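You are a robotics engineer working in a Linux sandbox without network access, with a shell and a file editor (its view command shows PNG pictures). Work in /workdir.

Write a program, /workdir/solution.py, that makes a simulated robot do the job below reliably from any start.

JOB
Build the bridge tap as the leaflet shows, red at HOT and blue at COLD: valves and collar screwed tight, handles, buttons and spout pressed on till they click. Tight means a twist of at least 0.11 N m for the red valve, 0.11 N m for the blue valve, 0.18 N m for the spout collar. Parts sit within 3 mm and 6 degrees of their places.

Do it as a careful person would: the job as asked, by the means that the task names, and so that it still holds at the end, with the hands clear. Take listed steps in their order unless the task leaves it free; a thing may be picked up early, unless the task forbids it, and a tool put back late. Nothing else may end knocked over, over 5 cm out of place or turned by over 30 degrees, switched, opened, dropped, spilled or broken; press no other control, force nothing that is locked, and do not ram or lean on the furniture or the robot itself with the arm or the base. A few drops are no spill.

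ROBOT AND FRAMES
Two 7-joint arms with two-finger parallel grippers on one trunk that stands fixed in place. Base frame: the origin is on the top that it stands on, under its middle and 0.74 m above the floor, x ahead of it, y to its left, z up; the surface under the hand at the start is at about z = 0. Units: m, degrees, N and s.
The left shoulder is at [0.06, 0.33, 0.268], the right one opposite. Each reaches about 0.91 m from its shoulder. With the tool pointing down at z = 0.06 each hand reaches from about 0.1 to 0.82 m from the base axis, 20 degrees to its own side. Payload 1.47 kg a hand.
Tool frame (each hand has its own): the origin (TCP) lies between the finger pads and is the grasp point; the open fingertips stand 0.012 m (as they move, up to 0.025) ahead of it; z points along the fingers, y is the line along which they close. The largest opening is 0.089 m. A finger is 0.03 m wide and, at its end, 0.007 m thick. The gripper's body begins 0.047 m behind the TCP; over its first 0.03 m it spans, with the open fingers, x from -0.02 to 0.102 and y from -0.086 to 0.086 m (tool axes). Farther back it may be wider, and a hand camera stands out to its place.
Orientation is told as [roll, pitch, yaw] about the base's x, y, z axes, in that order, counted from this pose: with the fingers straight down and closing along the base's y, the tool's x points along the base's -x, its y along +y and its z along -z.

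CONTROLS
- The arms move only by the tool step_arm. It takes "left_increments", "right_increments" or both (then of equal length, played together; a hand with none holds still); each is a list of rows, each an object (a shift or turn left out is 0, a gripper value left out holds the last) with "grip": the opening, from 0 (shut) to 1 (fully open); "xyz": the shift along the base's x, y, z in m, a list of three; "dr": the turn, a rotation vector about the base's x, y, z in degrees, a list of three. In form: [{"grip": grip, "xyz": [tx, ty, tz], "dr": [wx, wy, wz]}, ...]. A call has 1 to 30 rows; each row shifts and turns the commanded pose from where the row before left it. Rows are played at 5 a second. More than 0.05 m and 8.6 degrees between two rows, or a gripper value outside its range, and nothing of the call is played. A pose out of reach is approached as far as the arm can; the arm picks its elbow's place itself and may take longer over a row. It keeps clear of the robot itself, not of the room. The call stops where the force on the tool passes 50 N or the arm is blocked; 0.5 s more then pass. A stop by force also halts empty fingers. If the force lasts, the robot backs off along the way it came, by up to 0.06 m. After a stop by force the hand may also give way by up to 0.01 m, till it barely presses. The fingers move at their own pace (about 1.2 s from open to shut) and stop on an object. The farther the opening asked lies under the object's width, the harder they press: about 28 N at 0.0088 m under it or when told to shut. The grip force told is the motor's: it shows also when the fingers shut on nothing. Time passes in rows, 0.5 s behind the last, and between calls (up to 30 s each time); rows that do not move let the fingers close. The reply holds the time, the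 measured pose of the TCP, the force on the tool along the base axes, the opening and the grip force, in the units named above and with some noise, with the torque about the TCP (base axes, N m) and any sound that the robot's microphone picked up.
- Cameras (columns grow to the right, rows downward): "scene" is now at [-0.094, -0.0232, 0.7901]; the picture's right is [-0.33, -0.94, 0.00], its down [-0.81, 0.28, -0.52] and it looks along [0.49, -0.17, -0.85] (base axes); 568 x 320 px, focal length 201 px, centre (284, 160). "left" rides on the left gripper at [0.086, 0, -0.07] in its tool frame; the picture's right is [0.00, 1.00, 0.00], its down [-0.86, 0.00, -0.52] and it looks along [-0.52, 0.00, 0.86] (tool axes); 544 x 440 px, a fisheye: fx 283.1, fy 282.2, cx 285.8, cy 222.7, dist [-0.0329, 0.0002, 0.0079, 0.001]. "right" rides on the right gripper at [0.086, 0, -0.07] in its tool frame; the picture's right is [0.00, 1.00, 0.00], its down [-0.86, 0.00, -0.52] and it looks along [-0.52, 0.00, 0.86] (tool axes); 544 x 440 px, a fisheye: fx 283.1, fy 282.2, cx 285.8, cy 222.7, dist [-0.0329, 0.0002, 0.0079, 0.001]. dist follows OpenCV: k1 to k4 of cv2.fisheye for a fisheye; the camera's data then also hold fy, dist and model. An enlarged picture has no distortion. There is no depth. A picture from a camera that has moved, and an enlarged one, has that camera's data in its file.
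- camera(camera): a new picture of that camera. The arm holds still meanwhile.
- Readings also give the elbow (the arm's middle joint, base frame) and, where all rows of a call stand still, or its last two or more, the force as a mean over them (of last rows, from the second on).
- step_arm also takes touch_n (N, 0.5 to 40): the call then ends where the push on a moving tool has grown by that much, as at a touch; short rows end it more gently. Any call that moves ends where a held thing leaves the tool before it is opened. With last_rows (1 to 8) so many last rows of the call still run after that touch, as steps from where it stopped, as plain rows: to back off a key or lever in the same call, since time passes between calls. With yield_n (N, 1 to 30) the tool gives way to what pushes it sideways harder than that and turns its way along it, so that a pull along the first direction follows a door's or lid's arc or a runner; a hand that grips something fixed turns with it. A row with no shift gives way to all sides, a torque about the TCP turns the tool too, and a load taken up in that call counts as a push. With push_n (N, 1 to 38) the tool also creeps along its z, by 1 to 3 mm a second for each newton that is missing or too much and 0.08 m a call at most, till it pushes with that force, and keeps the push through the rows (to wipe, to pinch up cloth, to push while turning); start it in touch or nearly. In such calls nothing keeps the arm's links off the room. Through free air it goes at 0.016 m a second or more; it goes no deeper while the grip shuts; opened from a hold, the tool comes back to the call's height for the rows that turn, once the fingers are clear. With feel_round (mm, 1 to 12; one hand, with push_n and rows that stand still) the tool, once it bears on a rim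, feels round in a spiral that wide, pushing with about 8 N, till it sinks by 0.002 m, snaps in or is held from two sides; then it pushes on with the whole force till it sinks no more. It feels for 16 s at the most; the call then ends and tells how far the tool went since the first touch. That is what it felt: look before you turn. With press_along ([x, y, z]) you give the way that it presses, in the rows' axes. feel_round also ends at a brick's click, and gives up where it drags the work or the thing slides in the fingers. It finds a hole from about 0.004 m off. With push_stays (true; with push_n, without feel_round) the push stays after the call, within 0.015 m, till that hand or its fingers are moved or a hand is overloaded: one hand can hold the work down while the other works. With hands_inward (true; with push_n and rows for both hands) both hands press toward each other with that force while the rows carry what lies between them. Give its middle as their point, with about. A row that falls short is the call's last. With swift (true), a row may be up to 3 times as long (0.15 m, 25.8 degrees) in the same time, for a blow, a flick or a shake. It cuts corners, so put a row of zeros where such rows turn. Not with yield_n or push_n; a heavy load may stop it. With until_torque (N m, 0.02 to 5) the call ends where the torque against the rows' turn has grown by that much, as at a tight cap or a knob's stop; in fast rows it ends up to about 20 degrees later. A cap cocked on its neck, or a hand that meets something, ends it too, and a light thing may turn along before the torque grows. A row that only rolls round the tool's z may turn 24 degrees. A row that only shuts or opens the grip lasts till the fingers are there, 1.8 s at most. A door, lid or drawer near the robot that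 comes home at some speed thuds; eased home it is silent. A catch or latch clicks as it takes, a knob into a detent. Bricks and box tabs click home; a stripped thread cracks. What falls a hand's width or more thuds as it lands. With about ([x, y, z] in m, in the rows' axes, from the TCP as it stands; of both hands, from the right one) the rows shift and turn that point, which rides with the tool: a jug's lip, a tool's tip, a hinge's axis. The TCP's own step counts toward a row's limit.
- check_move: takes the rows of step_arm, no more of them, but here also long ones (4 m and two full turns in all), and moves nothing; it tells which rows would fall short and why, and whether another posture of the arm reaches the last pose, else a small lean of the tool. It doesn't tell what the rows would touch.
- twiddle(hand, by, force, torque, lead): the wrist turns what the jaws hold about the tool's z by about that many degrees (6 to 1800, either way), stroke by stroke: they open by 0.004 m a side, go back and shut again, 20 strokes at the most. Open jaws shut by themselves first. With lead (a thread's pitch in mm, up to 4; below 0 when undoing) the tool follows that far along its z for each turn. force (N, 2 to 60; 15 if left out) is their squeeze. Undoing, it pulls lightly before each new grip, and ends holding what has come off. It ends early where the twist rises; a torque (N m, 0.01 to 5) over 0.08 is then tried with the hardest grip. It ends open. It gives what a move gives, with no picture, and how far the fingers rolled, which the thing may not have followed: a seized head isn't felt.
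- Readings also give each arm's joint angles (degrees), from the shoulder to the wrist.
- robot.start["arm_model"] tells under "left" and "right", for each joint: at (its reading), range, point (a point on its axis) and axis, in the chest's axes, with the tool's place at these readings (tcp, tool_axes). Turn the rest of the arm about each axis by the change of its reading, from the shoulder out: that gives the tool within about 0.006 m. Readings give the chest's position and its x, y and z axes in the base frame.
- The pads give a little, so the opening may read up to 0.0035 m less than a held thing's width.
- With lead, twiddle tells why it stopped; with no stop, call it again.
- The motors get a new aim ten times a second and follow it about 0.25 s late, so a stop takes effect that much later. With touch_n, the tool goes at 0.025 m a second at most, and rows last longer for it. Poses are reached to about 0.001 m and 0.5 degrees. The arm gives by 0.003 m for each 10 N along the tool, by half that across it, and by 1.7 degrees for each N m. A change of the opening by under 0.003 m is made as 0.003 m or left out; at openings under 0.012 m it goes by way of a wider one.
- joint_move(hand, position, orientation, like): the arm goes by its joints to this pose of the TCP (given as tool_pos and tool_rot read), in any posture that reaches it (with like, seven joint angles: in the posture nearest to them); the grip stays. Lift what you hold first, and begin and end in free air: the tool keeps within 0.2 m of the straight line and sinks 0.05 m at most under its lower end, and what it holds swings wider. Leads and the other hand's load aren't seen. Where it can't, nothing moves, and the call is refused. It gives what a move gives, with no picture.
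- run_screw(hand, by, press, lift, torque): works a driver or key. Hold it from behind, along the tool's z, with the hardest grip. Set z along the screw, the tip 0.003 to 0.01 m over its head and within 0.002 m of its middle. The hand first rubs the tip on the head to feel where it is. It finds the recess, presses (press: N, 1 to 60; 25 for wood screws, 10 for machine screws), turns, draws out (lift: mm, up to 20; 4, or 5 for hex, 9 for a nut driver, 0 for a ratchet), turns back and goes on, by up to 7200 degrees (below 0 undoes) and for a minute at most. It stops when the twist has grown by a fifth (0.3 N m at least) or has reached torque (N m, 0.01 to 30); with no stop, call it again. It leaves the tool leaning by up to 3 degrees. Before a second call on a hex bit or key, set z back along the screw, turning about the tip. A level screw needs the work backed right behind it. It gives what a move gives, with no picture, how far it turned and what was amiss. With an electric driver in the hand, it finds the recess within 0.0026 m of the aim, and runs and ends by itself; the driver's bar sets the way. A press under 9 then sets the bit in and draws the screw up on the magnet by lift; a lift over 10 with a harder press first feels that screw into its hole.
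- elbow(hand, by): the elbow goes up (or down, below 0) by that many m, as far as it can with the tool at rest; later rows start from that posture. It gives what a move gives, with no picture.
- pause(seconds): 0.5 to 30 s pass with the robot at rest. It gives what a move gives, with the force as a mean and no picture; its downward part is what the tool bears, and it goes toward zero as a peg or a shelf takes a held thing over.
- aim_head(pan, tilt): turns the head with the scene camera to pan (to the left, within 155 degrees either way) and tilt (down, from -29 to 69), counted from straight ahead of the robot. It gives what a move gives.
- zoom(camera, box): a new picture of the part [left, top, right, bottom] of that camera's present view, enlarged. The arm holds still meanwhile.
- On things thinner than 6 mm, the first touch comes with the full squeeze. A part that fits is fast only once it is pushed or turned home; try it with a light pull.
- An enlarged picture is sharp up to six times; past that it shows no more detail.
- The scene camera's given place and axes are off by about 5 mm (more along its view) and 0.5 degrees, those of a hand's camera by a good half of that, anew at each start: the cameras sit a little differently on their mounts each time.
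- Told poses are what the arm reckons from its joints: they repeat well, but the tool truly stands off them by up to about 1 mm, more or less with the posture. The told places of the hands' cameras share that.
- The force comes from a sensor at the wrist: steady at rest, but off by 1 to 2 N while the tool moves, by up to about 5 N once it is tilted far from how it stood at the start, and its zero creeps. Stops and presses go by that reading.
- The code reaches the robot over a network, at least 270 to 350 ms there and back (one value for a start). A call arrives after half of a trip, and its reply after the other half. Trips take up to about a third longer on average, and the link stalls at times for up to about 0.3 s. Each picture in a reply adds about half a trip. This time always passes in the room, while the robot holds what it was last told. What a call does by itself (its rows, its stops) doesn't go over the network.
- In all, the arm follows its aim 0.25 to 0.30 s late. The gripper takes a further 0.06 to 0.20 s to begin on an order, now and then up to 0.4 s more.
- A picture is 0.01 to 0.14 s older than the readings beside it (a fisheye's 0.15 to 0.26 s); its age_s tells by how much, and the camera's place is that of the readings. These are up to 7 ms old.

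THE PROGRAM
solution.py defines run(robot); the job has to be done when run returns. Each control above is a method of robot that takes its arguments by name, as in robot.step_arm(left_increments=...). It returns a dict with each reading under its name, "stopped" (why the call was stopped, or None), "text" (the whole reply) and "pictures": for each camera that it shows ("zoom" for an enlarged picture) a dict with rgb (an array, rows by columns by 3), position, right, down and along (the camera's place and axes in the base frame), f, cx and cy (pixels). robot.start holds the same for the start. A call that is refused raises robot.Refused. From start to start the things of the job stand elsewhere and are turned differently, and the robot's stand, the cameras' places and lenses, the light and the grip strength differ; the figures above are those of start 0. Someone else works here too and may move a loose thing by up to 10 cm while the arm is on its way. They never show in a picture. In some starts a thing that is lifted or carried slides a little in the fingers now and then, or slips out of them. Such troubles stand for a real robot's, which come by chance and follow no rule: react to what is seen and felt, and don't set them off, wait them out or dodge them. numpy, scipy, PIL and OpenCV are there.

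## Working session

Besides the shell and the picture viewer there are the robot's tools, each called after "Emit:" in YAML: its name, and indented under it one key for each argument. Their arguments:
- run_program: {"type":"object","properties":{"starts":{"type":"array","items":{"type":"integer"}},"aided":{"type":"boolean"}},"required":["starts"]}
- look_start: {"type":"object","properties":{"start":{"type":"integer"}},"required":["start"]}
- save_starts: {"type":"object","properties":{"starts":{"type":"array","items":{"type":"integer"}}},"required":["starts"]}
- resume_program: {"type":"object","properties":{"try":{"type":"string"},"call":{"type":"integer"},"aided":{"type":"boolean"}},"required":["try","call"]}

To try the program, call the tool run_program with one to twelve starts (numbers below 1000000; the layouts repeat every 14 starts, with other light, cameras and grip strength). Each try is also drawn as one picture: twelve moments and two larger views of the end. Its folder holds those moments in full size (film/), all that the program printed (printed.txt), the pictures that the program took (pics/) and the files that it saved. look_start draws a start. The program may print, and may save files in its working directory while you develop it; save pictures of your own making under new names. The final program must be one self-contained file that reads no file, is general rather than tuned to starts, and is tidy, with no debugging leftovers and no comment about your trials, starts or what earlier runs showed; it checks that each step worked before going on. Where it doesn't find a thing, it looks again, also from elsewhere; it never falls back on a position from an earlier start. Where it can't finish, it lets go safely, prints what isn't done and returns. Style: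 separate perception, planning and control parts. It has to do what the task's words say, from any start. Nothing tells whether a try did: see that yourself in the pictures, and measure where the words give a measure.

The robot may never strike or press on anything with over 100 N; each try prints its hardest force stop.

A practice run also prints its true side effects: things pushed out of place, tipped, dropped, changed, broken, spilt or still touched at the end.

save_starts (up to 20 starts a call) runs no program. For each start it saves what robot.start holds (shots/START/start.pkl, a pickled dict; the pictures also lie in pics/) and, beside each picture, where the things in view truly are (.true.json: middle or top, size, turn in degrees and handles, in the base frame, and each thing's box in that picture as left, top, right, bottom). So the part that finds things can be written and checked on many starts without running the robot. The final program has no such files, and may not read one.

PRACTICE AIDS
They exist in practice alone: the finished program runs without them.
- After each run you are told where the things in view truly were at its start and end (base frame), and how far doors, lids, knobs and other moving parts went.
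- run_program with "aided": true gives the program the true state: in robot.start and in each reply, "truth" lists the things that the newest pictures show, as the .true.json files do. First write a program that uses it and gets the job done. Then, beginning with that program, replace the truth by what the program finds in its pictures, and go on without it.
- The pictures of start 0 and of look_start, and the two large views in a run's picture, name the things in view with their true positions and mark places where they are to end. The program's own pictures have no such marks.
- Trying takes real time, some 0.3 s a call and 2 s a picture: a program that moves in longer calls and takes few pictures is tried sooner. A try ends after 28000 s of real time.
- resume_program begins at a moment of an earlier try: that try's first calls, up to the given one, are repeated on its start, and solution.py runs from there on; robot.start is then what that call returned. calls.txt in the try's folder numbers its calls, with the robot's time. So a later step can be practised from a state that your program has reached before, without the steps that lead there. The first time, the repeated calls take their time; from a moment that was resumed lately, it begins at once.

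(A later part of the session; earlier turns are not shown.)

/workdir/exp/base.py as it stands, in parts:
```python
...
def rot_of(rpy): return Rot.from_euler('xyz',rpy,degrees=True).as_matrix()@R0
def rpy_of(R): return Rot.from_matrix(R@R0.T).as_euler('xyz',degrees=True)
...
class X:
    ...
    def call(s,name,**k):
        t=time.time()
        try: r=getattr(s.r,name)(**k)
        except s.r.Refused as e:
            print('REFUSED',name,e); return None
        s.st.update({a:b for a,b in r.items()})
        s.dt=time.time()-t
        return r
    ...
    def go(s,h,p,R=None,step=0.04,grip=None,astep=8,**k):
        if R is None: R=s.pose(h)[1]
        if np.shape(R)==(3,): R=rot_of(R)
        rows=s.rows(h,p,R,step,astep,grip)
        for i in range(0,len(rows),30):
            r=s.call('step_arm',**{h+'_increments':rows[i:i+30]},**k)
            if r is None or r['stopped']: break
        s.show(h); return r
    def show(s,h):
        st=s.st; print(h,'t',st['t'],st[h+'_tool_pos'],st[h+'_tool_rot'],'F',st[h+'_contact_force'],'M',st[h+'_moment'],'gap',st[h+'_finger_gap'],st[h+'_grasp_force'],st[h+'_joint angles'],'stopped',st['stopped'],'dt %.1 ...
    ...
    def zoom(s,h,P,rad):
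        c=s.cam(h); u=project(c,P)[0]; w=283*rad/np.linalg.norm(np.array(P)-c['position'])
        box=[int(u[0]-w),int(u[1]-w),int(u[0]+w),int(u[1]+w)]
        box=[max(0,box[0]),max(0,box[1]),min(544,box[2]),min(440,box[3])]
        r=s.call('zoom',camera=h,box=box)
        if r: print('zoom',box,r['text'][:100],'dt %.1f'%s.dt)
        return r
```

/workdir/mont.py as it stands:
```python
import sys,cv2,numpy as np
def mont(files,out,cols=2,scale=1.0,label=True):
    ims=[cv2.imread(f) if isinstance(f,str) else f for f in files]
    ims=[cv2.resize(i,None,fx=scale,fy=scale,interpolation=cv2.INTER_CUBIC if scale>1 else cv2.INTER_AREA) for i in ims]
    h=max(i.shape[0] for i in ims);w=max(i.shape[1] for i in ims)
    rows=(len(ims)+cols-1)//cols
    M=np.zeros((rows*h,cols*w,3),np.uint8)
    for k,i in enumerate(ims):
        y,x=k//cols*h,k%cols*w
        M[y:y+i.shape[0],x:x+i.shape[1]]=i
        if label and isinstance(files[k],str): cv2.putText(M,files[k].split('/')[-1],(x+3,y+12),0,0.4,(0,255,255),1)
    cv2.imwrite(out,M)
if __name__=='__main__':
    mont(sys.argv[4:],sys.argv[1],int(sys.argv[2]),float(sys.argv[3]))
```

```bash
mkdir -p /workdir/src; cd /workdir/src; cat > a_head.py <<'E'
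"""Builds the bridge tap: valves, shrouds, handles, buttons, bush, collar, spout.

The file has five parts: geometry, perception, planning, control and the job.
Lengths are in metres unless a name says otherwise; poses are 4 x 4 matrices.
"""
import itertools
from dataclasses import dataclass

import cv2
import numpy as np
from scipy import ndimage
from scipy.spatial.transform import Rotation

MM = 0.001
UP = np.array([0.0, 0.0, 1.0])
HANDS = ("left", "right")


class Trouble(Exception):
    """A step did not work; the text says why."""


# ======================================================================
# GEOMETRY
# ======================================================================

def unit(v):
    v = np.asarray(v, float)
    return v / np.maximum(np.linalg.norm(v, axis=-1, keepdims=True), 1e-12)


def pose(position=(0, 0, 0), axes=None):
    T = np.eye(4)
    T[:3, 3] = position
    if axes is not None:
        T[:3, :3] = axes
    return T


def spin(axis, degrees):
    """The rotation matrix of a turn about an axis."""
    return Rotation.from_rotvec(unit(axis) * np.radians(degrees)).as_matrix()


def turned(axis, degrees):
    return pose(axes=spin(axis, degrees))


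def inverse(T):
    return pose(-T[:3, :3].T @ T[:3, 3], T[:3, :3].T)


def apply(T, points):
    return np.asarray(points, float) @ T[:3, :3].T + T[:3, 3]


def shifted(T, shift):
    return pose(T[:3, 3] + shift, T[:3, :3])


def raised(T, height):
    return shifted(T, UP * height)


def nudged(T, step):
    """T shifted by step[:3] and turned about its own origin by the rotation vector step[3:]."""
    return pose(T[:3, 3] + step[:3], Rotation.from_rotvec(step[3:]).as_matrix() @ T[:3, :3])


def difference(goal, T):
    """The step with which nudged takes T to goal."""
    turn = Rotation.from_matrix(goal[:3, :3] @ T[:3, :3].T).as_rotvec()
    return np.r_[goal[:3, 3] - T[:3, 3], turn]


def axes_from(z, x):
    """Right-handed axes with this z and with x as near to the given one as can be."""
    z = unit(z)
    y = unit(np.cross(z, x))
    return np.column_stack([np.cross(y, z), y, z])


def level(degrees):
    """The level direction with this compass angle."""
    return np.array([np.cos(np.radians(degrees)), np.sin(np.radians(degrees)), 0.0])


def heading(v):
    return np.degrees(np.arctan2(v[1], v[0]))


def angle(a, b):
    return np.degrees(np.arccos(np.clip(unit(a) @ unit(b), -1, 1)))


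def wrap(degrees, period=360.0):
    return (degrees + period / 2) % period - period / 2


def apart(a, b):
    """The level distance between two points."""
    return float(np.hypot(a[0] - b[0], a[1] - b[1]))


class Lathe:
    """A body turned about z. Profiles are (radius, height) pairs in mm, from the foot up."""

    def __init__(self, outer, bore=None, sides=48, place=None, colour="copper"):
        self.outer = np.array(outer, float) * MM
        solid = [(0, outer[0][1]), (0, outer[-1][1])]
        self.bore = np.array(bore or solid, float) * MM
        self.sides, self.colour = sides, colour
        self.place = np.eye(4) if place is None else place

    def rings(self, profile):
        a = np.arange(self.sides) * 2 * np.pi / self.sides
        return np.array([np.c_[r * np.cos(a), r * np.sin(a), np.full(self.sides, z)] for r, z in profile])

    def edges(self):
        """Both ends of each edge and the normals of the two faces that meet there."""
        profile = np.vstack([self.outer, self.bore[::-1]])
        rings = self.rings(profile)
        above, beside = np.roll(rings, -1, 0), np.roll(rings, -1, 1)
        faces = unit(np.cross(np.roll(above, -1, 1) - rings, above - beside))
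        round_ = profile[:, 0] > 0
        steep = (np.abs(np.roll(profile[:, 1], -1) - profile[:, 1]) > 1e-5) & round_
        hoops = [a[round_].reshape(-1, 3) for a in (rings, beside, faces, np.roll(faces, 1, 0))]
        seams = [a[steep].reshape(-1, 3) for a in (rings, above, faces, np.roll(faces, 1, 1))]
        return [np.vstack(pair) for pair in zip(hoops, seams)]

    def holds(self, p, skin):
        r = np.hypot(p[..., 0], p[..., 1])
        if self.sides < 12:
            sector = 2 * np.pi / self.sides
            r = r * np.cos(np.arctan2(p[..., 1], p[..., 0]) % sector - sector / 2) / np.cos(sector / 2)
        z = p[..., 2]
        inner = np.interp(z, self.bore[:, 1], self.bore[:, 0])
        return ((z > self.outer[0, 1] + skin) & (z < self.outer[-1, 1] - skin)
                & (r < np.interp(z, self.outer[:, 1], self.outer[:, 0]) - skin)
                & ((r > inner + skin) | (inner == 0)))

    def lumps(self):
        """Point sets whose convex hulls make up the body."""
        rings = self.rings(self.outer)[:, ::max(1, self.sides // 24)]
        return [rings[i:i + 2].reshape(-1, 3) for i in range(len(rings) - 1)]


class Box:
    """A box between two corners, given in mm."""

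    def __init__(self, low, high, place=None, colour="wood"):
        self.low, self.high = np.minimum(low, high) * MM, np.maximum(low, high) * MM
        self.place = np.eye(4) if place is None else place
        self.colour = colour

    def edges(self):
        rows, axes, ends = [], np.eye(3), (self.low, self.high)
        for k, s, t in itertools.product(range(3), (0, 1), (0, 1)):
            i, j = (k + 1) % 3, (k + 2) % 3
            foot = axes[i] * ends[s][i] + axes[j] * ends[t][j]
            rows.append((foot + axes[k] * self.low[k], foot + axes[k] * self.high[k],
                         axes[i] * (2 * s - 1), axes[j] * (2 * t - 1)))
        return [np.array(column) for column in zip(*rows)]

    def holds(self, p, skin):
        return ((p > self.low + skin) & (p < self.high - skin)).all(-1)

    def lumps(self):
        return [np.array(list(itertools.product(*zip(self.low, self.high))))]


class Shape:
    """A rigid thing made of pieces, with sample points along all of its edges."""

    def __init__(self, pieces, spacing=0.0015):
        self.pieces = pieces
        rows = []
        for index, piece in enumerate(pieces):
            start, end, left, right = piece.edges()
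            count = np.maximum(1, (np.linalg.norm(end - start, axis=1) / spacing + 0.13).astype(int))
            edge = np.repeat(np.arange(len(count)), count)
            along = np.concatenate([(np.arange(n) + 0.5) / n for n in count])[:, None]
            axes = piece.place[:3, :3].T
            rows.append((apply(piece.place, start[edge] * (1 - along) + end[edge] * along),
                         unit(end - start)[edge] @ axes, left[edge] @ axes, right[edge] @ axes,
                         np.full(len(edge), index)))
        self.points, self.tangents, self.left, self.right, self.owner = (
            np.concatenate(column) for column in zip(*rows))
        self.sharp = (self.left * self.right).sum(1) < np.cos(np.radians(38))
        self.lumps = [(apply(p.place, lump), p.colour) for p in pieces for lump in p.lumps()]
        self.cloud = np.vstack([lump for lump, _ in self.lumps])
        self.middle = (self.cloud.min(0) + self.cloud.max(0)) / 2
        self.radius = np.linalg.norm(self.cloud - self.middle, axis=1).max()

    def holds(self, points, skin=0.0003):
        flat = points.reshape(-1, 3)
        near = np.flatnonzero(((flat > self.cloud.min(0) + min(skin, 0))
                               & (flat < self.cloud.max(0) - min(skin, 0))).all(1))
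        inside = np.zeros(len(flat), bool)
        for piece in self.pieces:
            inside[near] |= piece.holds(apply(inverse(piece.place), flat[near]), skin)
        return inside.reshape(points.shape[:-1])

    def hides(self, points, eye):
        """Which points this shape hides from an eye; all in the shape's own frame."""
        rays = unit(eye - points)
        middle = ((self.middle - points) * rays).sum(1)
        miss = np.linalg.norm(points + rays * middle[:, None] - self.middle, axis=1)
        half = np.sqrt(np.maximum(self.radius ** 2 - miss ** 2, 0))
        first = np.maximum(middle - half, 0.0005)
        last = np.minimum(middle + half, np.linalg.norm(eye - points, axis=1))
        hidden = np.zeros(len(points), bool)
        met = np.flatnonzero(last > first)
        depth = first[met, None] + (last - first)[met, None] * np.linspace(0, 1, 50) ** 1.6
        hidden[met] = self.holds(points[met, None] + rays[met, None] * depth[..., None]).any(1)
        return hidden


E
cat > c_vision.py <<'E'
# ======================================================================
# PERCEPTION
# ======================================================================

class View:
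    """A picture without distortion, with its camera's pose (x right, y down, z along)."""

    def __init__(self, picture, camera):
        self.rgb, self.camera = picture["rgb"], camera
        self.f, self.centre = picture["f"], np.array([picture["cx"], picture["cy"]]) - 0.5
        self.size = np.array(self.rgb.shape[1::-1])
        self._tones = None

    @property
    def eye(self):
        return self.camera[:3, 3]

    @property
    def tones(self):
        """Brightness and two colour ratios, on a log scale so that shade matters little."""
        if self._tones is None:
            log = np.log(cv2.GaussianBlur(self.rgb.astype(np.float32), (0, 0), 0.8) + 24)
            r, g, b = np.moveaxis(log, 2, 0)
            self._tones = np.dstack([(r + g + b) / 3 * 0.6, (r - g) * 1.3, (g - b) * 0.7]).astype(np.float32)
        return self._tones

    def project(self, points):
        p = (np.asarray(points) - self.eye) @ self.camera[:3, :3]
        return self.centre + self.f * p[..., :2] / np.maximum(p[..., 2:], 0.005)

    def rays(self, pixels):
        xy = (np.asarray(pixels, float) - self.centre) / self.f
        return unit(np.concatenate([xy, np.ones_like(xy[..., :1])], -1) @ self.camera[:3, :3].T)

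    def on_level(self, pixels, z):
        """Where these pixels lie if they are at this height."""
        rays = self.rays(pixels)
        return self.eye + rays * (z - self.eye[2]) / np.minimum(rays[..., 2:], -1e-3)

    def shows(self, pixels, border=2):
        return ((pixels > border) & (pixels < self.size - 1 - border)).all(-1)

    def scale(self, point):
        """Pixels for each metre at this point."""
        return self.f / max((point - self.eye) @ self.camera[:3, 2], 0.02)

    def sample(self, image, pixels):
        pixels = pixels.astype(np.float32)
        return cv2.remap(image, pixels[..., 0], pixels[..., 1], cv2.INTER_LINEAR,
                         borderMode=cv2.BORDER_REPLICATE)


def contour(view, shape, T, screens=(), most=400):
    """The samples of a shape that make edges in a view, their pixels and their normals there."""
    eye = apply(inverse(T), view.eye)
    sight = eye - shape.points
    left, right = (shape.left * sight).sum(1) > 0, (shape.right * sight).sum(1) > 0
    index = np.flatnonzero((left != right) | (shape.sharp & left))
    index = index[view.shows(view.project(apply(T, shape.points[index])), 4)]
    if len(index) > 2 * most:
        index = index[np.linspace(0, len(index) - 1, 2 * most).astype(int)]
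    for screen, place in ((shape, T),) + tuple(screens):
        into = inverse(place)
        index = index[~screen.hides(apply(into @ T, shape.points[index]), apply(into, view.eye))]
    pixels = view.project(apply(T, shape.points[index]))
    along = unit(view.project(apply(T, shape.points[index] + shape.tangents[index] * 1e-4)) - pixels)
    return index, pixels, np.c_[-along[:, 1], along[:, 0]]


def edge_strength(view, pixels, normals, offsets):
    """How sharply the picture changes across each contour point, at offsets along its normal."""
    along = np.c_[normals[:, 1], -normals[:, 0]][:, None]
    line = pixels[:, None] + normals[:, None] * np.r_[offsets[0] - 1, offsets, offsets[-1] + 1][:, None]
    tones = sum(view.sample(view.tones, line + along * s) for s in (-1.2, 0, 1.2)) / 3
    return np.linalg.norm(tones[:, 2:] - tones[:, :-2], axis=2)


def nearest_edges(view, pixels, normals, reach):
    """For each contour point the offset of the likeliest edge within reach (pixels), and its weight."""
    offsets = np.arange(-np.ceil(reach) - 1, np.ceil(reach) + 2)
    strength = edge_strength(view, pixels, normals, offsets)
    before, middle, after = strength[:, :-2], strength[:, 1:-1], strength[:, 2:]
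    merit = np.where((middle >= before) & (middle > after), middle / (middle + 0.06), 0)
    best = (merit * np.exp(-0.7 * (offsets[1:-1] / reach) ** 2)).argmax(1)
    rows = np.arange(len(pixels))
    a, b, c = before[rows, best], middle[rows, best], after[rows, best]
    fraction = np.clip(0.5 * (a - c) / np.minimum(a - 2 * b + c, -1e-9), -0.5, 0.5)
    return offsets[1:-1][best] + fraction, np.where(b > 0.018, merit[rows, best], 0)


E
cat > ../dev.py <<'E'
import glob,pickle,numpy as np,cv2,sys,os
def load(*names):
    g={'__name__':'sol'}; 
    import types; m=types.ModuleType('sol'); sys.modules['sol']=m
    for f in sorted(glob.glob('/workdir/src/*.py')):
        if not names or os.path.basename(f)[0] in names:
            exec(compile(open(f).read(),f,'exec'),m.__dict__)
    return m
def told(p):
    T=np.eye(4);R=np.column_stack([p['right'],p['down'],p['along']]);u,_,v=np.linalg.svd(R);T[:3,:3]=u@v;T[:3,3]=p['position'];return T
from scipy.spatial.transform import Rotation as Rot
def tool(st,h):
    T=np.eye(4);T[:3,:3]=Rot.from_euler('xyz',st[h+'_tool_rot'],degrees=True).as_matrix()@np.diag([-1.,1,-1]);T[:3,3]=st[h+'_tool_pos'];return T
def draw(S,view,items,screens=(),gamma=1,scale=1):
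    im=(255*(view.rgb[...,::-1]/255.)**gamma).astype(np.uint8).copy()
    if scale!=1: im=cv2.resize(im,None,fx=scale,fy=scale,interpolation=cv2.INTER_CUBIC)
    for shape,T in items:
        i,px,n=S.contour(view,shape,T,screens,most=1500)
        for u in px: cv2.circle(im,tuple((((u+0.5)*scale-0.5)*16).astype(int)),10,(0,255,0),-1,cv2.LINE_AA,4)
    return im
E
cd ..; python3 - <<'E'
import pickle,numpy as np
from dev import *
L=pickle.load(open('runs/005_start1/log.pkl','rb'))
Ms=np.array([np.linalg.inv(tool(l['st'],'left'))@told(l['pic']) for l in L])
print(Ms.mean(0).round(5)); print(Ms.std(0).round(5))
E
```

```text
[[-1.1000e-03 -8.5586e-01 -5.1720e-01  8.6400e-02]
 [ 1.0000e+00 -1.1100e-03 -2.9000e-04 -2.5000e-04]
 [-3.2000e-04 -5.1720e-01  8.5586e-01 -6.9720e-02]
 [ 0.0000e+00  0.0000e+00  0.0000e+00  1.0000e+00]]
[[0.00057 0.00028 0.00046 0.00021]
 [0.      0.00057 0.00061 0.00043]
 [0.0006  0.00046 0.00028 0.00016]
 [0.      0.      0.      0.     ]]
```

```bash
cd /workdir; python3 - <<'E'
import pickle,numpy as np
from dev import *
np.set_printoptions(suppress=True,linewidth=150)
L=pickle.load(open('runs/005_start1/log.pkl','rb'))
for l in L[0:6]+L[18:38]+L[38::5]:
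    M=np.linalg.inv(tool(l['st'],'left'))@told(l['pic'])
    print(l['tag'],l['st']['left_tool_pos'],l['pic']['position'],(M[:3,3]*1000).round(2),M[:3,2].round(4),l['pic']['f'])
for s in range(14):
    d=pickle.load(open(f'shots/{s}/start.pkl','rb'))
    print(s,[((np.linalg.inv(tool(d,h))@told(d['pictures'][h]))[:3,3]*1000).round(2) for h in ('left','right')])
E
```

```text
finger1 [0.3296, 0.2996, 0.1505] [0.2433 0.2991 0.2201] [ 86.3   -0.35 -69.6 ] [-0.5173 -0.0005  0.8558] 229.5
fingerL1 [0.3296, 0.2996, 0.1505] [0.2433 0.2991 0.2201] [ 86.3   -0.35 -69.6 ] [-0.5173 -0.0005  0.8558] 591.7
fingerR1 [0.3296, 0.2996, 0.1505] [0.2433 0.2991 0.2201] [ 86.3   -0.35 -69.6 ] [-0.5173 -0.0005  0.8558] 596.8
finger0.75 [0.3296, 0.2996, 0.1505] [0.2433 0.2991 0.2201] [ 86.3   -0.35 -69.6 ] [-0.5173 -0.0005  0.8558] 229.5
fingerL0.75 [0.3296, 0.2996, 0.1505] [0.2433 0.2991 0.2201] [ 86.3   -0.35 -69.6 ] [-0.5173 -0.0005  0.8558] 682.4
fingerR0.75 [0.3296, 0.2996, 0.1505] [0.2433 0.2991 0.2201] [ 86.3   -0.35 -69.6 ] [-0.5173 -0.0005  0.8558] 691.0
tap [0.3005, -0.0299, 0.2198] [ 0.2143 -0.0305  0.2896] [ 86.2  -0.6 -69.8] [-0.5173  0.0005  0.8558] 358.4
hot [0.3005, -0.0299, 0.2198] [ 0.2143 -0.0305  0.2896] [ 86.2  -0.6 -69.8] [-0.5172  0.0005  0.8559] 639.1
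mid [0.3005, -0.0299, 0.2198] [ 0.2143 -0.0305  0.2896] [ 86.2  -0.6 -69.8] [-0.5173  0.0006  0.8558] 910.8
cold [0.3005, -0.0299, 0.2198] [ 0.2143 -0.0305  0.2896] [ 86.2  -0.6 -69.8] [-0.5172  0.0006  0.8559] 629.0
wide [0.3005, -0.0299, 0.2198] [ 0.2143 -0.0305  0.2896] [ 86.2  -0.6 -69.8] [-0.5173  0.0006  0.8558] 283.1
tap [0.2801, -0.0299, 0.2204] [ 0.2137 -0.0858  0.2899] [ 86.8   -0.14 -69.5 ] [-0.5179 -0.0006  0.8555] 355.7
hot [0.2801, -0.0299, 0.2204] [ 0.2137 -0.0858  0.2898] [ 86.8   -0.14 -69.4 ] [-0.5179 -0.0006  0.8555] 923.9
mid [0.2801, -0.0299, 0.2204] [ 0.2137 -0.0858  0.2898] [ 86.8   -0.14 -69.4 ] [-0.5179 -0.0006  0.8554] 1079.1
cold [0.2801, -0.0299, 0.2204] [ 0.2137 -0.0858  0.2898] [ 86.8   -0.14 -69.4 ] [-0.5179 -0.0006  0.8554] 686.9
wide [0.2801, -0.0299, 0.2204] [ 0.2137 -0.0858  0.2899] [ 86.8   -0.14 -69.5 ] [-0.5179 -0.0006  0.8555] 283.1
tap [0.2193, 0.0303, 0.2188] [ 0.2192 -0.0565  0.2882] [ 86.44  -0.02 -69.85] [-0.5168 -0.0002  0.8561] 356.7
hot [0.2193, 0.0303, 0.2188] [ 0.2192 -0.0565  0.2882] [ 86.44  -0.02 -69.85] [-0.5167 -0.0002  0.8561] 1047.8
mid [0.2193, 0.0303, 0.2188] [ 0.2192 -0.0565  0.2882] [ 86.44  -0.02 -69.85] [-0.5168 -0.0002  0.8561] 968.0
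cold [0.2193, 0.0303, 0.2188] [ 0.2192 -0.0565  0.2882] [ 86.44  -0.02 -69.85] [-0.5168 -0.0001  0.8561] 784.2
wide [0.2193, 0.0303, 0.2188] [ 0.2192 -0.0565  0.2882] [ 86.44  -0.02 -69.85] [-0.5168 -0.0002  0.8561] 283.1
tap [0.1509, 0.0005, 0.2202] [ 0.2162 -0.0553  0.2904] [ 86.26   0.59 -69.75] [-0.5171 -0.0011  0.8559] 355.4
hot [0.1509, 0.0005, 0.2202] [ 0.2162 -0.0553  0.2904] [ 86.26   0.59 -69.75] [-0.5171 -0.0011  0.8559] 835.8
mid [0.1509, 0.0005, 0.2202] [ 0.2162 -0.0553  0.2904] [ 86.26   0.59 -69.75] [-0.5171 -0.0011  0.8559] 868.4
cold [0.1509, 0.0005, 0.2202] [ 0.2162 -0.0553  0.2904] [ 86.26   0.59 -69.75] [-0.5171 -0.0011  0.8559] 753.1
wide [0.1509, 0.0005, 0.2202] [ 0.2162 -0.0553  0.2904] [ 86.26   0.59 -69.75] [-0.5171 -0.0011  0.8559] 283.1
tap [0.1298, -0.0305, 0.2803] [ 0.2157 -0.0307  0.3503] [ 86.02   0.65 -69.85] [-0.5168 -0.0017  0.8561] 473.9
tap [0.2194, 0.0301, 0.3002] [ 0.2191 -0.0568  0.3697] [ 86.78   0.18 -69.65] [-0.5178 -0.0001  0.8555] 513.4
tap [0.2996, -0.0302, 0.3298] [ 0.2131 -0.031   0.3995] [ 86.5   -0.68 -69.7 ] [-0.5171  0.0002  0.8559] 565.7
tap [0.2799, 0.05, 0.2505] [0.1936 0.0793 0.3137] [ 86.29  -0.37 -69.67] [-0.5159 -0.0007  0.8566] 452.0
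tap [0.28, -0.1298, 0.2495] [ 0.1936 -0.1545  0.315 ] [ 86.33  -0.86 -70.09] [-0.5171  0.0003  0.8559] 454.5
tap [0.3001, -0.0304, 0.2503] [ 0.2509 -0.031   0.3501] [ 86.65  -0.6  -69.81] [-0.5178 -0.0001  0.8555] 546.7
tap [0.2205, -0.0301, 0.2497] [ 0.1156 -0.0303  0.2859] [ 86.44  -0.38 -69.59] [-0.5174 -0.0006  0.8558] 399.6
0 [array([ 85.7,   0.2, -69.6]), array([ 86.02,  -0.55, -70.65])]
1 [array([ 86.4 ,  -0.65, -70.  ]), array([ 86.68,   0.25, -70.75])]
2 [array([ 86.8,   0.3, -69.6]), array([ 85.97,   0.75, -71.25])]
3 [array([ 85.9,  -0.5, -70. ]), array([ 86.9 ,  -0.15, -71.2 ])]
4 [array([ 85.6,   0.4, -69.7]), array([ 86.5,  -0.9, -71.1])]
5 [array([ 86.4 ,  -0.15, -69.7 ]), array([ 86.9 ,  -0.15, -71.1 ])]
6 [array([ 85.9 ,  -0.15, -70.  ]), array([ 87.  ,  -0.45, -70.8 ])]
7 [array([ 87.1,   0.4, -69.8]), array([ 85.43,   0.73, -71.35])]
8 [array([ 86.68,  -0.68, -69.35]), array([ 86.82,   0.42, -71.35])]
9 [array([ 85.8 ,  -0.27, -69.9 ]), array([ 86.4,  -0.6, -71. ])]
10 [array([ 85.38,  -0.38, -69.75]), array([ 86.4,  -1. , -71.2])]
11 [array([ 86.6,  -0.3, -70.1]), array([ 86.4 ,   0.62, -70.9 ])]
12 [array([ 86.7,  -0.1, -70.2]), array([ 86.7,   0.5, -70.7])]
13 [array([ 86.6 ,  -0.63, -69.7 ]), array([ 86.78,   0.33, -70.85])]
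```

```bash
cd /workdir; cat > calib.py <<'E'
import numpy as np
def solve(S,build,P,free,reaches,prior=None,verbose=True,most=400):
    """build(P)->list of (view, camera, shape, T, screens); P dict of floats (mm/deg)."""
    P=dict(P); P0=dict(P)
    for reach in reaches:
        items=build(P); obs=[]
        for view,cam,shape,T,scr in items:
            view.camera=cam
            idx,px,n=S.contour(view,shape,T,scr,most=most)
            if len(idx)==0: obs.append(None); continue
            off,w=S.nearest_edges(view,px,n,max(reach,2))
            obs.append((idx,px+n*off[:,None],n,w))
        def res(items):
            out=[]
            for (view,cam,shape,T,scr),o in zip(items,obs):
                if o is None: continue
                view.camera=cam
                out.append(((view.project(S.apply(T,shape.points[o[0]]))-o[1])*o[2]).sum(1))
            return np.concatenate(out)
        r=res(items); w0=np.concatenate([o[3] for o in obs if o is not None])
        J=[]
        for k in free:
            Q=dict(P);Q[k]+=1e-4;J.append((res(build(Q))-r)/1e-4)
        J=np.array(J).T; d=np.zeros(len(free))
        lam=np.array([(prior or {}).get(k,1e-2) for k in free]); cur=np.array([P[k]-P0[k] for k in free])
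        for it in range(6):
            e=r+J@d; c=max(0.5,reach/3); w=w0/(1+(e/c)**2)**2
            H=(J*w[:,None]).T@J+np.diag(lam)
            d=-np.linalg.solve(H+1e-1*np.eye(len(free)),(J*w[:,None]).T@r+lam*cur)
        for k,v in zip(free,d): P[k]+=v
        e=r+J@d
        if verbose: print('reach',reach,'n',len(r),'median |e| %.3f'%np.median(abs(e[w0>0.3])),'inl %.2f'%np.mean((abs(e)<1)&(w0>0.2)))
    for view,cam,*_ in build(P): view.camera=cam
    return P
def fmt(P): return ' '.join(f'{k}={v:.2f}' for k,v in P.items())
E
cat > c1.py <<'E'
from dev import *; import calib
from mont import mont
S=load('a','c')
L=[l for l in pickle.load(open('runs/005_start1/log.pkl','rb')) if l['tag'] in('hot','mid','cold','tap')]
a=np.array([-0.5172,0,0.8559]);M0=S.pose([0.086,0,-0.07],np.column_stack([[0,1,0],np.cross(S.unit(a),[0,1,0]),S.unit(a)]))
V=[S.View(l['pic'],told(l['pic'])) for l in L]
for v in V: v.f0=v.f; v.c0=v.centre.copy()
def tap(P):
    ps=[S.Box([-P['bw'],-P['bl'],0],[P['bw'],P['bl'],P['bh']])]
    for s in(-1,1):
        pl=S.pose([0,s*P['d']/1000,0])
        ps.append(S.Lathe([(P['R'],P['z0']),(P['R'],P['h'])],[(P['rb'],P['z0']),(P['rb'],P['h']-P['cz']),(P['rc'],P['h'])],place=pl))
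        ps.append(S.Lathe([(P['Rf'],P['bh']),(P['Rf'],P['bh']+2),(P['Rs'],P['bh']+11),(P['Rs'],P['z0'])],place=pl))
    ps.append(S.Lathe([(P['Rm'],P['zm0']),(P['Rm'],P['hm'])],[(P['mb'],P['zm0']),(P['mb'],P['hm'])]))
    ps.append(S.Lathe([(P['Rt'],P['hm']),(P['Rt'],P['ht'])],[(P['mb'],P['hm']),(P['mb'],P['ht']-P['mcz']),(P['mc'],P['ht'])]))
    for s in(-1,1): ps.append(S.Lathe([(P['Rp'],18),(P['Rp'],72)],place=S.pose([0,0,P['zp']/1000],S.spin([1,0,0],90*s))))
    return S.Shape(ps,0.002)
P0=dict(x=230,y=-50,yaw=0,bw=50,bl=145,bh=29,d=90,R=20,z0=80,h=111,rb=9.5,rc=11,cz=1.5,Rf=24,Rs=11,Rm=19,zm0=80,hm=114,Rt=17,ht=126,mb=13.2,mc=14.5,mcz=1.5,Rp=10,zp=95,tx=0,ty=0,tz=0,rx=0,ry=0,rz=0,fs=0,cu=0,cv=0)
def mk(mode):
  def build(P):
    sh=tap(P);T=S.pose([P['x']/1000,P['y']/1000,0],S.spin([0,0,1],P['yaw']))
    M=S.nudged(M0,np.r_[np.array([P['tx'],P['ty'],P['tz']])/1000,np.radians([P['rx'],P['ry'],P['rz']])])
    out=[]
    for v,l in zip(V,L):
        v.f=v.f0*(1+P['fs']/1000); v.centre=v.c0+[P['cu'],P['cv']]
        out.append((v,(told(l['pic'])@S.inverse(M0) if mode=='cam' else tool(l['st'],'left'))@M,sh,T,()))
    return out
  return build
if __name__=='__main__':
  for mode in('cam','tool'):
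    b=mk(mode)
    P=calib.solve(S,b,P0,['x','y','yaw','bh','h','ht','tx','ty','tz','rx','ry','rz'],[16,12,8,6],most=200,verbose=False)
    P=calib.solve(S,b,P,[k for k in P if k not in('fs','cu','cv')],[8,6,4,3,2,2],most=200)
    print(mode,calib.fmt(P)); pickle.dump(P,open(f'P_{mode}.pkl','wb'))
    if mode=='cam':
        it=b(P); mont([draw(S,it[i][0],[it[i][2:4]]) for i in (1,2,29,30,41,42)],'m.png',3)
E
time python3 c1.py
```

```text
reach 8 n 12283 median |e| 0.511 inl 0.67
reach 6 n 12302 median |e| 0.412 inl 0.76
reach 4 n 12373 median |e| 0.377 inl 0.79
reach 3 n 12340 median |e| 0.366 inl 0.80
reach 2 n 12344 median |e| 0.347 inl 0.80
reach 2 n 12332 median |e| 0.340 inl 0.80
cam x=230.02 y=-50.44 yaw=-0.05 bw=49.99 bl=145.04 bh=28.76 d=90.16 R=19.91 z0=83.37 h=114.95 rb=9.57 rc=11.16 cz=1.81 Rf=26.07 Rs=12.78 Rm=19.03 zm0=83.69 hm=117.21 Rt=16.03 ht=129.48 mb=12.98 mc=14.40 mcz=0.90 Rp=10.00 zp=93.86 tx=-0.00 ty=0.20 tz=-0.07 rx=-0.02 ry=-0.16 rz=-0.32 fs=0.00 cu=0.00 cv=0.00
reach 8 n 12275 median |e| 0.510 inl 0.68
reach 6 n 12353 median |e| 0.414 inl 0.77
reach 4 n 12352 median |e| 0.368 inl 0.80
reach 3 n 12369 median |e| 0.349 inl 0.80
reach 2 n 12364 median |e| 0.330 inl 0.80
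reach 2 n 12354 median |e| 0.328 inl 0.80
tool x=230.18 y=-50.03 yaw=-0.05 bw=50.04 bl=145.07 bh=28.55 d=90.09 R=19.92 z0=83.72 h=115.11 rb=9.55 rc=11.15 cz=1.73 Rf=26.05 Rs=12.86 Rm=18.99 zm0=83.72 hm=117.37 Rt=16.02 ht=129.65 mb=12.95 mc=14.42 mcz=0.88 Rp=9.99 zp=94.02 tx=-0.06 ty=0.08 tz=0.11 rx=-0.05 ry=-0.10 rz=-0.25 fs=0.00 cu=0.00 cv=0.00
real	0m18.018s
user	0m18.975s
sys	0m0.503s
```

View /workdir/m.png

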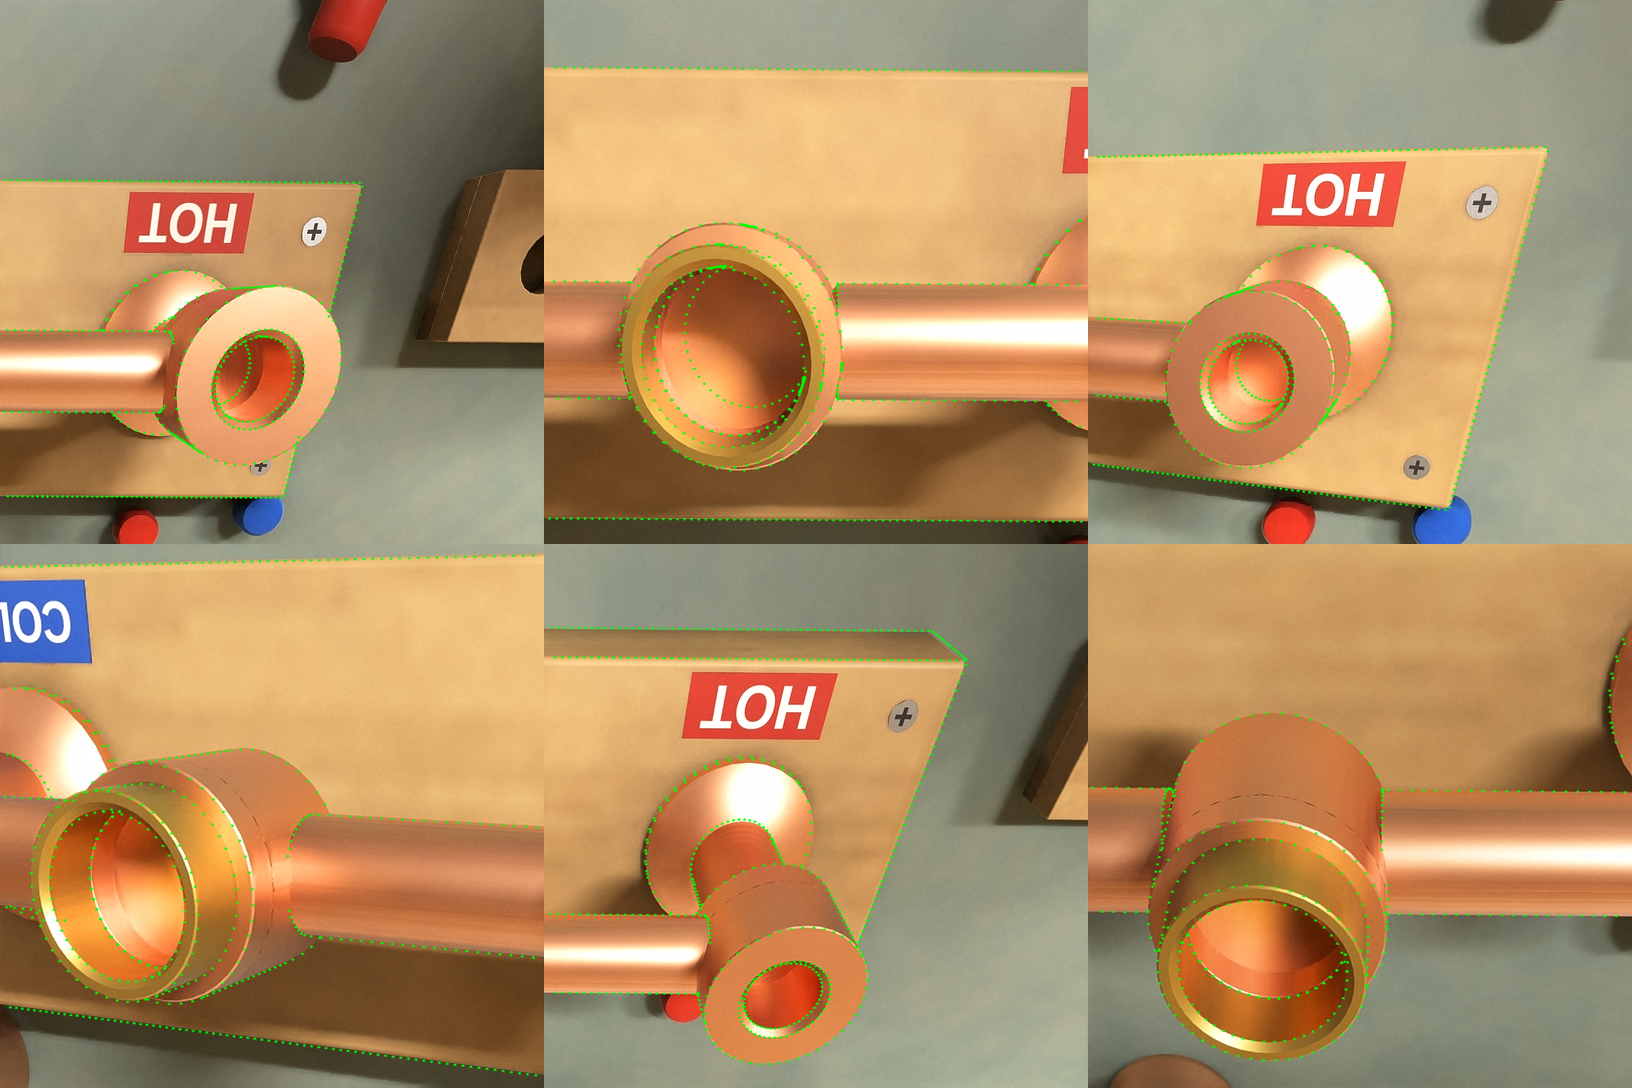

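```bash
cd /workdir
cat >> exp/base.py <<'E'
    def viewpose(s,P,az,el,d):
        a=-np.array([np.cos(np.radians(az))*np.cos(np.radians(el)),np.sin(np.radians(az))*np.cos(np.radians(el)),np.sin(np.radians(el))])
        dn=np.array([0,0,1.])-a*a[2]; dn/=np.linalg.norm(dn); rt=np.cross(dn,a)
        at=np.array([-0.5172,0,0.8559]); M=np.column_stack([[0,1,0],np.cross(at,[0,1,0]),at])
        R=np.column_stack([rt,dn,a])@M.T
        return np.array(P)-a*d-R@[0.086,0,-0.07],R
    def jm(s,h,p,R,like=None):
        if np.shape(R)==(3,): R=rot_of(R)
        k={} if like is None else {'like':[float(v) for v in like]}
        r=s.call('joint_move',hand=h,position=[float(v) for v in p],orientation=rpy_of(R).tolist(),**k)
        if r: s.show(h)
        return r
    log=[]
    def keep(s,h,tag,r):
        if r: s.log.append(dict(tag=tag,hand=h,pic=list(r['pictures'].values())[0],st={k:v for k,v in s.st.items() if k!='pictures'}))
    def shot(s,h,tag,box=None): s.keep(h,tag,s.call('zoom',camera=h,box=box) if box else s.call('camera',camera=h))
    def shotat(s,h,tag,P,rad): s.keep(h,tag,s.zoom(h,P,rad))
    def save(s): pickle.dump(s.log,open('log.pkl','wb'))
import builtins
_out=open('out.txt','w')
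def print(*a): builtins.print(*a,file=_out,flush=True)
E
cat > exp/e3.py <<'E'
def run(robot):
    x=X(robot)
    def look(h,tag,P,az,el,d,rad,via=0.2):
        p,R=x.viewpose(P,az,el,d); p0=x.pose(h)[0]
        x.go(h,[p0[0],p0[1],max(p0[2],via)]); x.go(h,[p[0],p[1],max(p[2],via)],R); x.go(h,p,R); x.call('pause',seconds=0.5)
        x.shotat(h,tag,P,rad)
    look('left','handle',[0.226,0.371,0.011],-20,20,0.18,0.04) if 0 else 0
    look('left','handle',[0.379,0.111,0.011],120,20,0.18,0.04,0.25)
    x.shotat('left','shroud',[0.371,-0.097,0.016],0.035)
    look('left','button',[0.291,0.095,0.008],80,18,0.16,0.025)
    x.shotat('left','rbutton',[0.299,0.042,0.008],0.025)
    look('left','button',[0.291,0.095,0.008],100,50,0.16,0.025)
    x.shotat('left','handle',[0.379,0.111,0.011],0.04)
    look('left','valve',[0.113,0.092,0.012],70,40,0.2,0.045)
    look('left','valve',[0.113,0.092,0.012],100,70,0.2,0.045)
    x.shotat('left','bvalve',[0.115,0.192,0.012],0.045)
    x.go('left',[0.3,0.25,0.3],[0,0,0])
    look('right','bush',[0.535,-0.325,0.012],-170,18,0.18,0.03,0.3)
    look('right','bush',[0.535,-0.325,0.012],-150,60,0.16,0.03)
    look('right','collar',[0.305,-0.199,0.012],-60,20,0.18,0.035,0.3)
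    x.shotat('right','shroud',[0.371,-0.097,0.016],0.035)
    look('right','collar',[0.305,-0.199,0.012],-80,65,0.18,0.035,0.3)
    look('right','shroud',[0.371,-0.097,0.016],-90,18,0.17,0.035,0.3)
    look('right','shroud',[0.371,-0.097,0.016],-110,60,0.17,0.035,0.3)
    look('right','spout',[0.219,-0.471,0.09],-35,25,0.3,0.11,0.35)
    look('right','spout',[0.219,-0.471,0.09],-60,55,0.3,0.11,0.35)
    look('right','spout',[0.219,-0.471,0.09],-120,75,0.3,0.11,0.35)
    # robot
    x.go('right',[0.35,-0.3,0.4],[0,0,60])
    p,R=x.viewpose([0,0,0.2],-60,25,0.42); x.jm('right',p,R); x.shot('right','pole')
    p,R=x.viewpose([0.3,0.2,0.4],-90,0,0.4); x.jm('right',p,R); x.go('left',[0.3,0.1,0.35],[0,0,0]); x.shot('right','arm')
    x.shotat('right','grip',[0.28,0.1,0.47],0.16)
    x.go('left',[0.3,0.1,0.35],[0,0,90]); x.shotat('right','grip',[0.3,0.1,0.47],0.16)
    x.call('step_arm',left_increments=[{'grip':0.35}]); x.shotat('right','grip',[0.3,0.1,0.47],0.16)
    x.go('left',[0.3,0.1,0.35],[0,0,180]); x.go('left',[0.3,0.1,0.35],[0,0,270]); x.shotat('right','grip',[0.3,0.1,0.47],0.16)
    x.go('left',[0.3,0.1,0.35],[0,0,150]);x.go('left',[0.3,0.3,0.4],[0,0,-20])
    p,R=x.viewpose([0,0,0.3],70,10,0.4); x.jm('left',p,R); x.shot('left','pole')
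    x.save()
E
cat exp/base.py exp/e3.py > solution.py
```

```text
(no output)
```

Emit:
run_program:
  starts: [1]

```text
start 1: the program ran to its end; ended at 149 s after 94 calls; force stops 0; side effects: none; picture: runs/006_start1/film.png
truly, at the start (base frame, m): valve shroud middle [0.108, -0.185, 0.016], turned 39.0 degrees; valve shroud middle [0.371, -0.097, 0.016], turned 42.0 degrees; nylon bush middle [0.535, -0.325, 0.013], turned 41.0 degrees; red valve middle [0.113, 0.092, 0.012], turned -107.0 degrees; cross handle middle [0.226, 0.371, 0.011], turned -83.0 degrees; red index button middle [0.299, 0.042, 0.008], turned -1.0 degrees; blue valve middle [0.115, 0.192, 0.012], turned -179.0 degrees; cross handle middle [0.379, 0.111, 0.011], turned 74.0 degrees; blue index button middle [0.291, 0.095, 0.008], turned -177.0 degrees; spout collar middle [0.305, -0.199, 0.013], turned 147.0 degrees; swan neck spout middle [0.219, -0.471, 0.092], turned -35.0 degrees; leaflet middle [0.573, 0.011, 0.133], turned -81.0 degrees; spout block middle [0.231, -0.453, 0.02], turned -35.0 degrees; valve block middle [0.2, 0.2, 0.01], turned -90.0 degrees
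truly, at the end (base frame, m): valve shroud middle [0.108, -0.185, 0.016], turned 39.0 degrees; valve shroud middle [0.371, -0.097, 0.016], turned 42.0 degrees; nylon bush middle [0.535, -0.325, 0.013], turned 41.0 degrees; red valve middle [0.113, 0.092, 0.012], turned -107.0 degrees; cross handle middle [0.226, 0.371, 0.011], turned -83.0 degrees; red index button middle [0.299, 0.042, 0.008], turned -1.0 degrees; blue valve middle [0.115, 0.192, 0.012], turned -179.0 degrees; cross handle middle [0.379, 0.111, 0.011], turned 74.0 degrees; blue index button middle [0.291, 0.095, 0.008], turned -177.0 degrees; spout collar middle [0.305, -0.199, 0.013], turned 147.0 degrees; swan neck spout middle [0.221, -0.465, 0.092], turned -37.0 degrees; valve block middle [0.2, 0.2, 0.01], turned -90.0 degrees
```

```bash
cd /workdir; R=$(ls -d runs/* | tail -1); grep -E "REF|stopped [^N]" $R/out.txt | cut -c1-330; python3 - $R <<'E'
import pickle,cv2,numpy as np,sys
from mont import mont
L=pickle.load(open(sys.argv[1]+'/log.pkl','rb'))
print([(i,l['tag']) for i,l in enumerate(L)])
mont([l['pic']['rgb'][...,::-1].copy() for l in L[:20]],'m.png',5,0.62)
mont([l['pic']['rgb'][...,::-1].copy() for l in L[19:]],'m2.png',4,0.9)
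E
```

```text
right t 61.1 [0.46, -0.2988, 0.3146] [6.9, -12.7, 60.4] F [-0.4, -0.5, -0.3] M [0.1, -0.06, -0.02] gap 0.0888 0.1 [129.7, -103.4, -33.6, 111.4, -71.3, 134.1, -174.8] stopped stopped in row 7 (right hand): the arm was blocked (upper arm on something outside); the commanded pose is now the measured one dt 1.8
right t 63.1 [0.4529, -0.3011, 0.3235] [6.2, -13.1, 61.5] F [0.1, -0.8, 0.2] M [0.11, 0.02, 0.0] gap 0.0888 0.1 [130.8, -103.4, -31.3, 111.5, -70.7, 135.8, -174.5] stopped stopped in row 2 (right hand): the arm was blocked (upper arm on something outside); the commanded pose is now the measured one dt 1.3
right t 71.0 [0.304, -0.1947, 0.2432] [-0.3, 6.9, 99.9] F [-0.2, 0.2, -0.4] M [-0.03, -0.02, 0.0] gap 0.0888 0.0 [142.4, -102.2, -42.0, 136.7, -59.0, 137.6, -174.3] stopped stopped in row 4 (right hand): the arm was blocked (upper arm on something outside); the commanded pose is now the measured one dt 1.3
right t 75.8 [0.3273, -0.1796, 0.3009] [-1.0, -8.7, 96.6] F [-0.4, -0.4, -0.2] M [0.07, -0.05, -0.01] gap 0.0888 0.0 [145.5, -105.1, -31.7, 129.7, -60.3, 134.4, -175.4] stopped stopped in row 4 (right hand): the arm was blocked (upper arm on something outside); the commanded pose is now the measured one dt 1.0
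right t 77.8 [0.3293, -0.1768, 0.3123] [-1.4, -8.6, 96.5] F [-0.1, -0.3, -0.3] M [0.06, 0.0, 0.0] gap 0.0888 0.1 [146.2, -102.8, -31.2, 127.8, -59.9, 134.3, -175.2] stopped stopped in row 2 (right hand): the arm was blocked (upper arm on something outside); the commanded pose is now the measured one dt 1.4
right t 90.9 [0.3631, -0.2767, 0.3507] [5.5, -12.8, 96.7] F [-0.4, -0.4, 0.0] M [0.06, -0.04, -0.02] gap 0.0888 0.1 [152.5, -106.2, -14.1, 111.1, -54.4, 153.2, -175.6] stopped stopped in row 7 (right hand): the arm was blocked; the commanded pose is now the measured one dt 1.3
right t 92.0 [0.3629, -0.2785, 0.3502] [5.5, -12.7, 97.1] F [-0.3, -0.6, -0.2] M [0.1, -0.03, -0.02] gap 0.0888 0.1 [152.9, -106.3, -13.7, 110.9, -54.1, 153.8, -175.5] stopped stopped in row 2 (right hand): the arm was blocked; the commanded pose is now the measured one dt 1.0
[(0, 'handle'), (1, 'shroud'), (2, 'button'), (3, 'rbutton'), (4, 'button'), (5, 'handle'), (6, 'valve'), (7, 'valve'), (8, 'bvalve'), (9, 'bush'), (10, 'bush'), (11, 'collar'), (12, 'shroud'), (13, 'collar'), (14, 'shroud'), (15, 'shroud'), (16, 'spout'), (17, 'spout'), (18, 'spout'), (19, 'pole'), (20, 'arm'), (21, 'grip'), (22, 'grip'), (23, 'grip'), (24, 'grip'), (25, 'pole')]
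```

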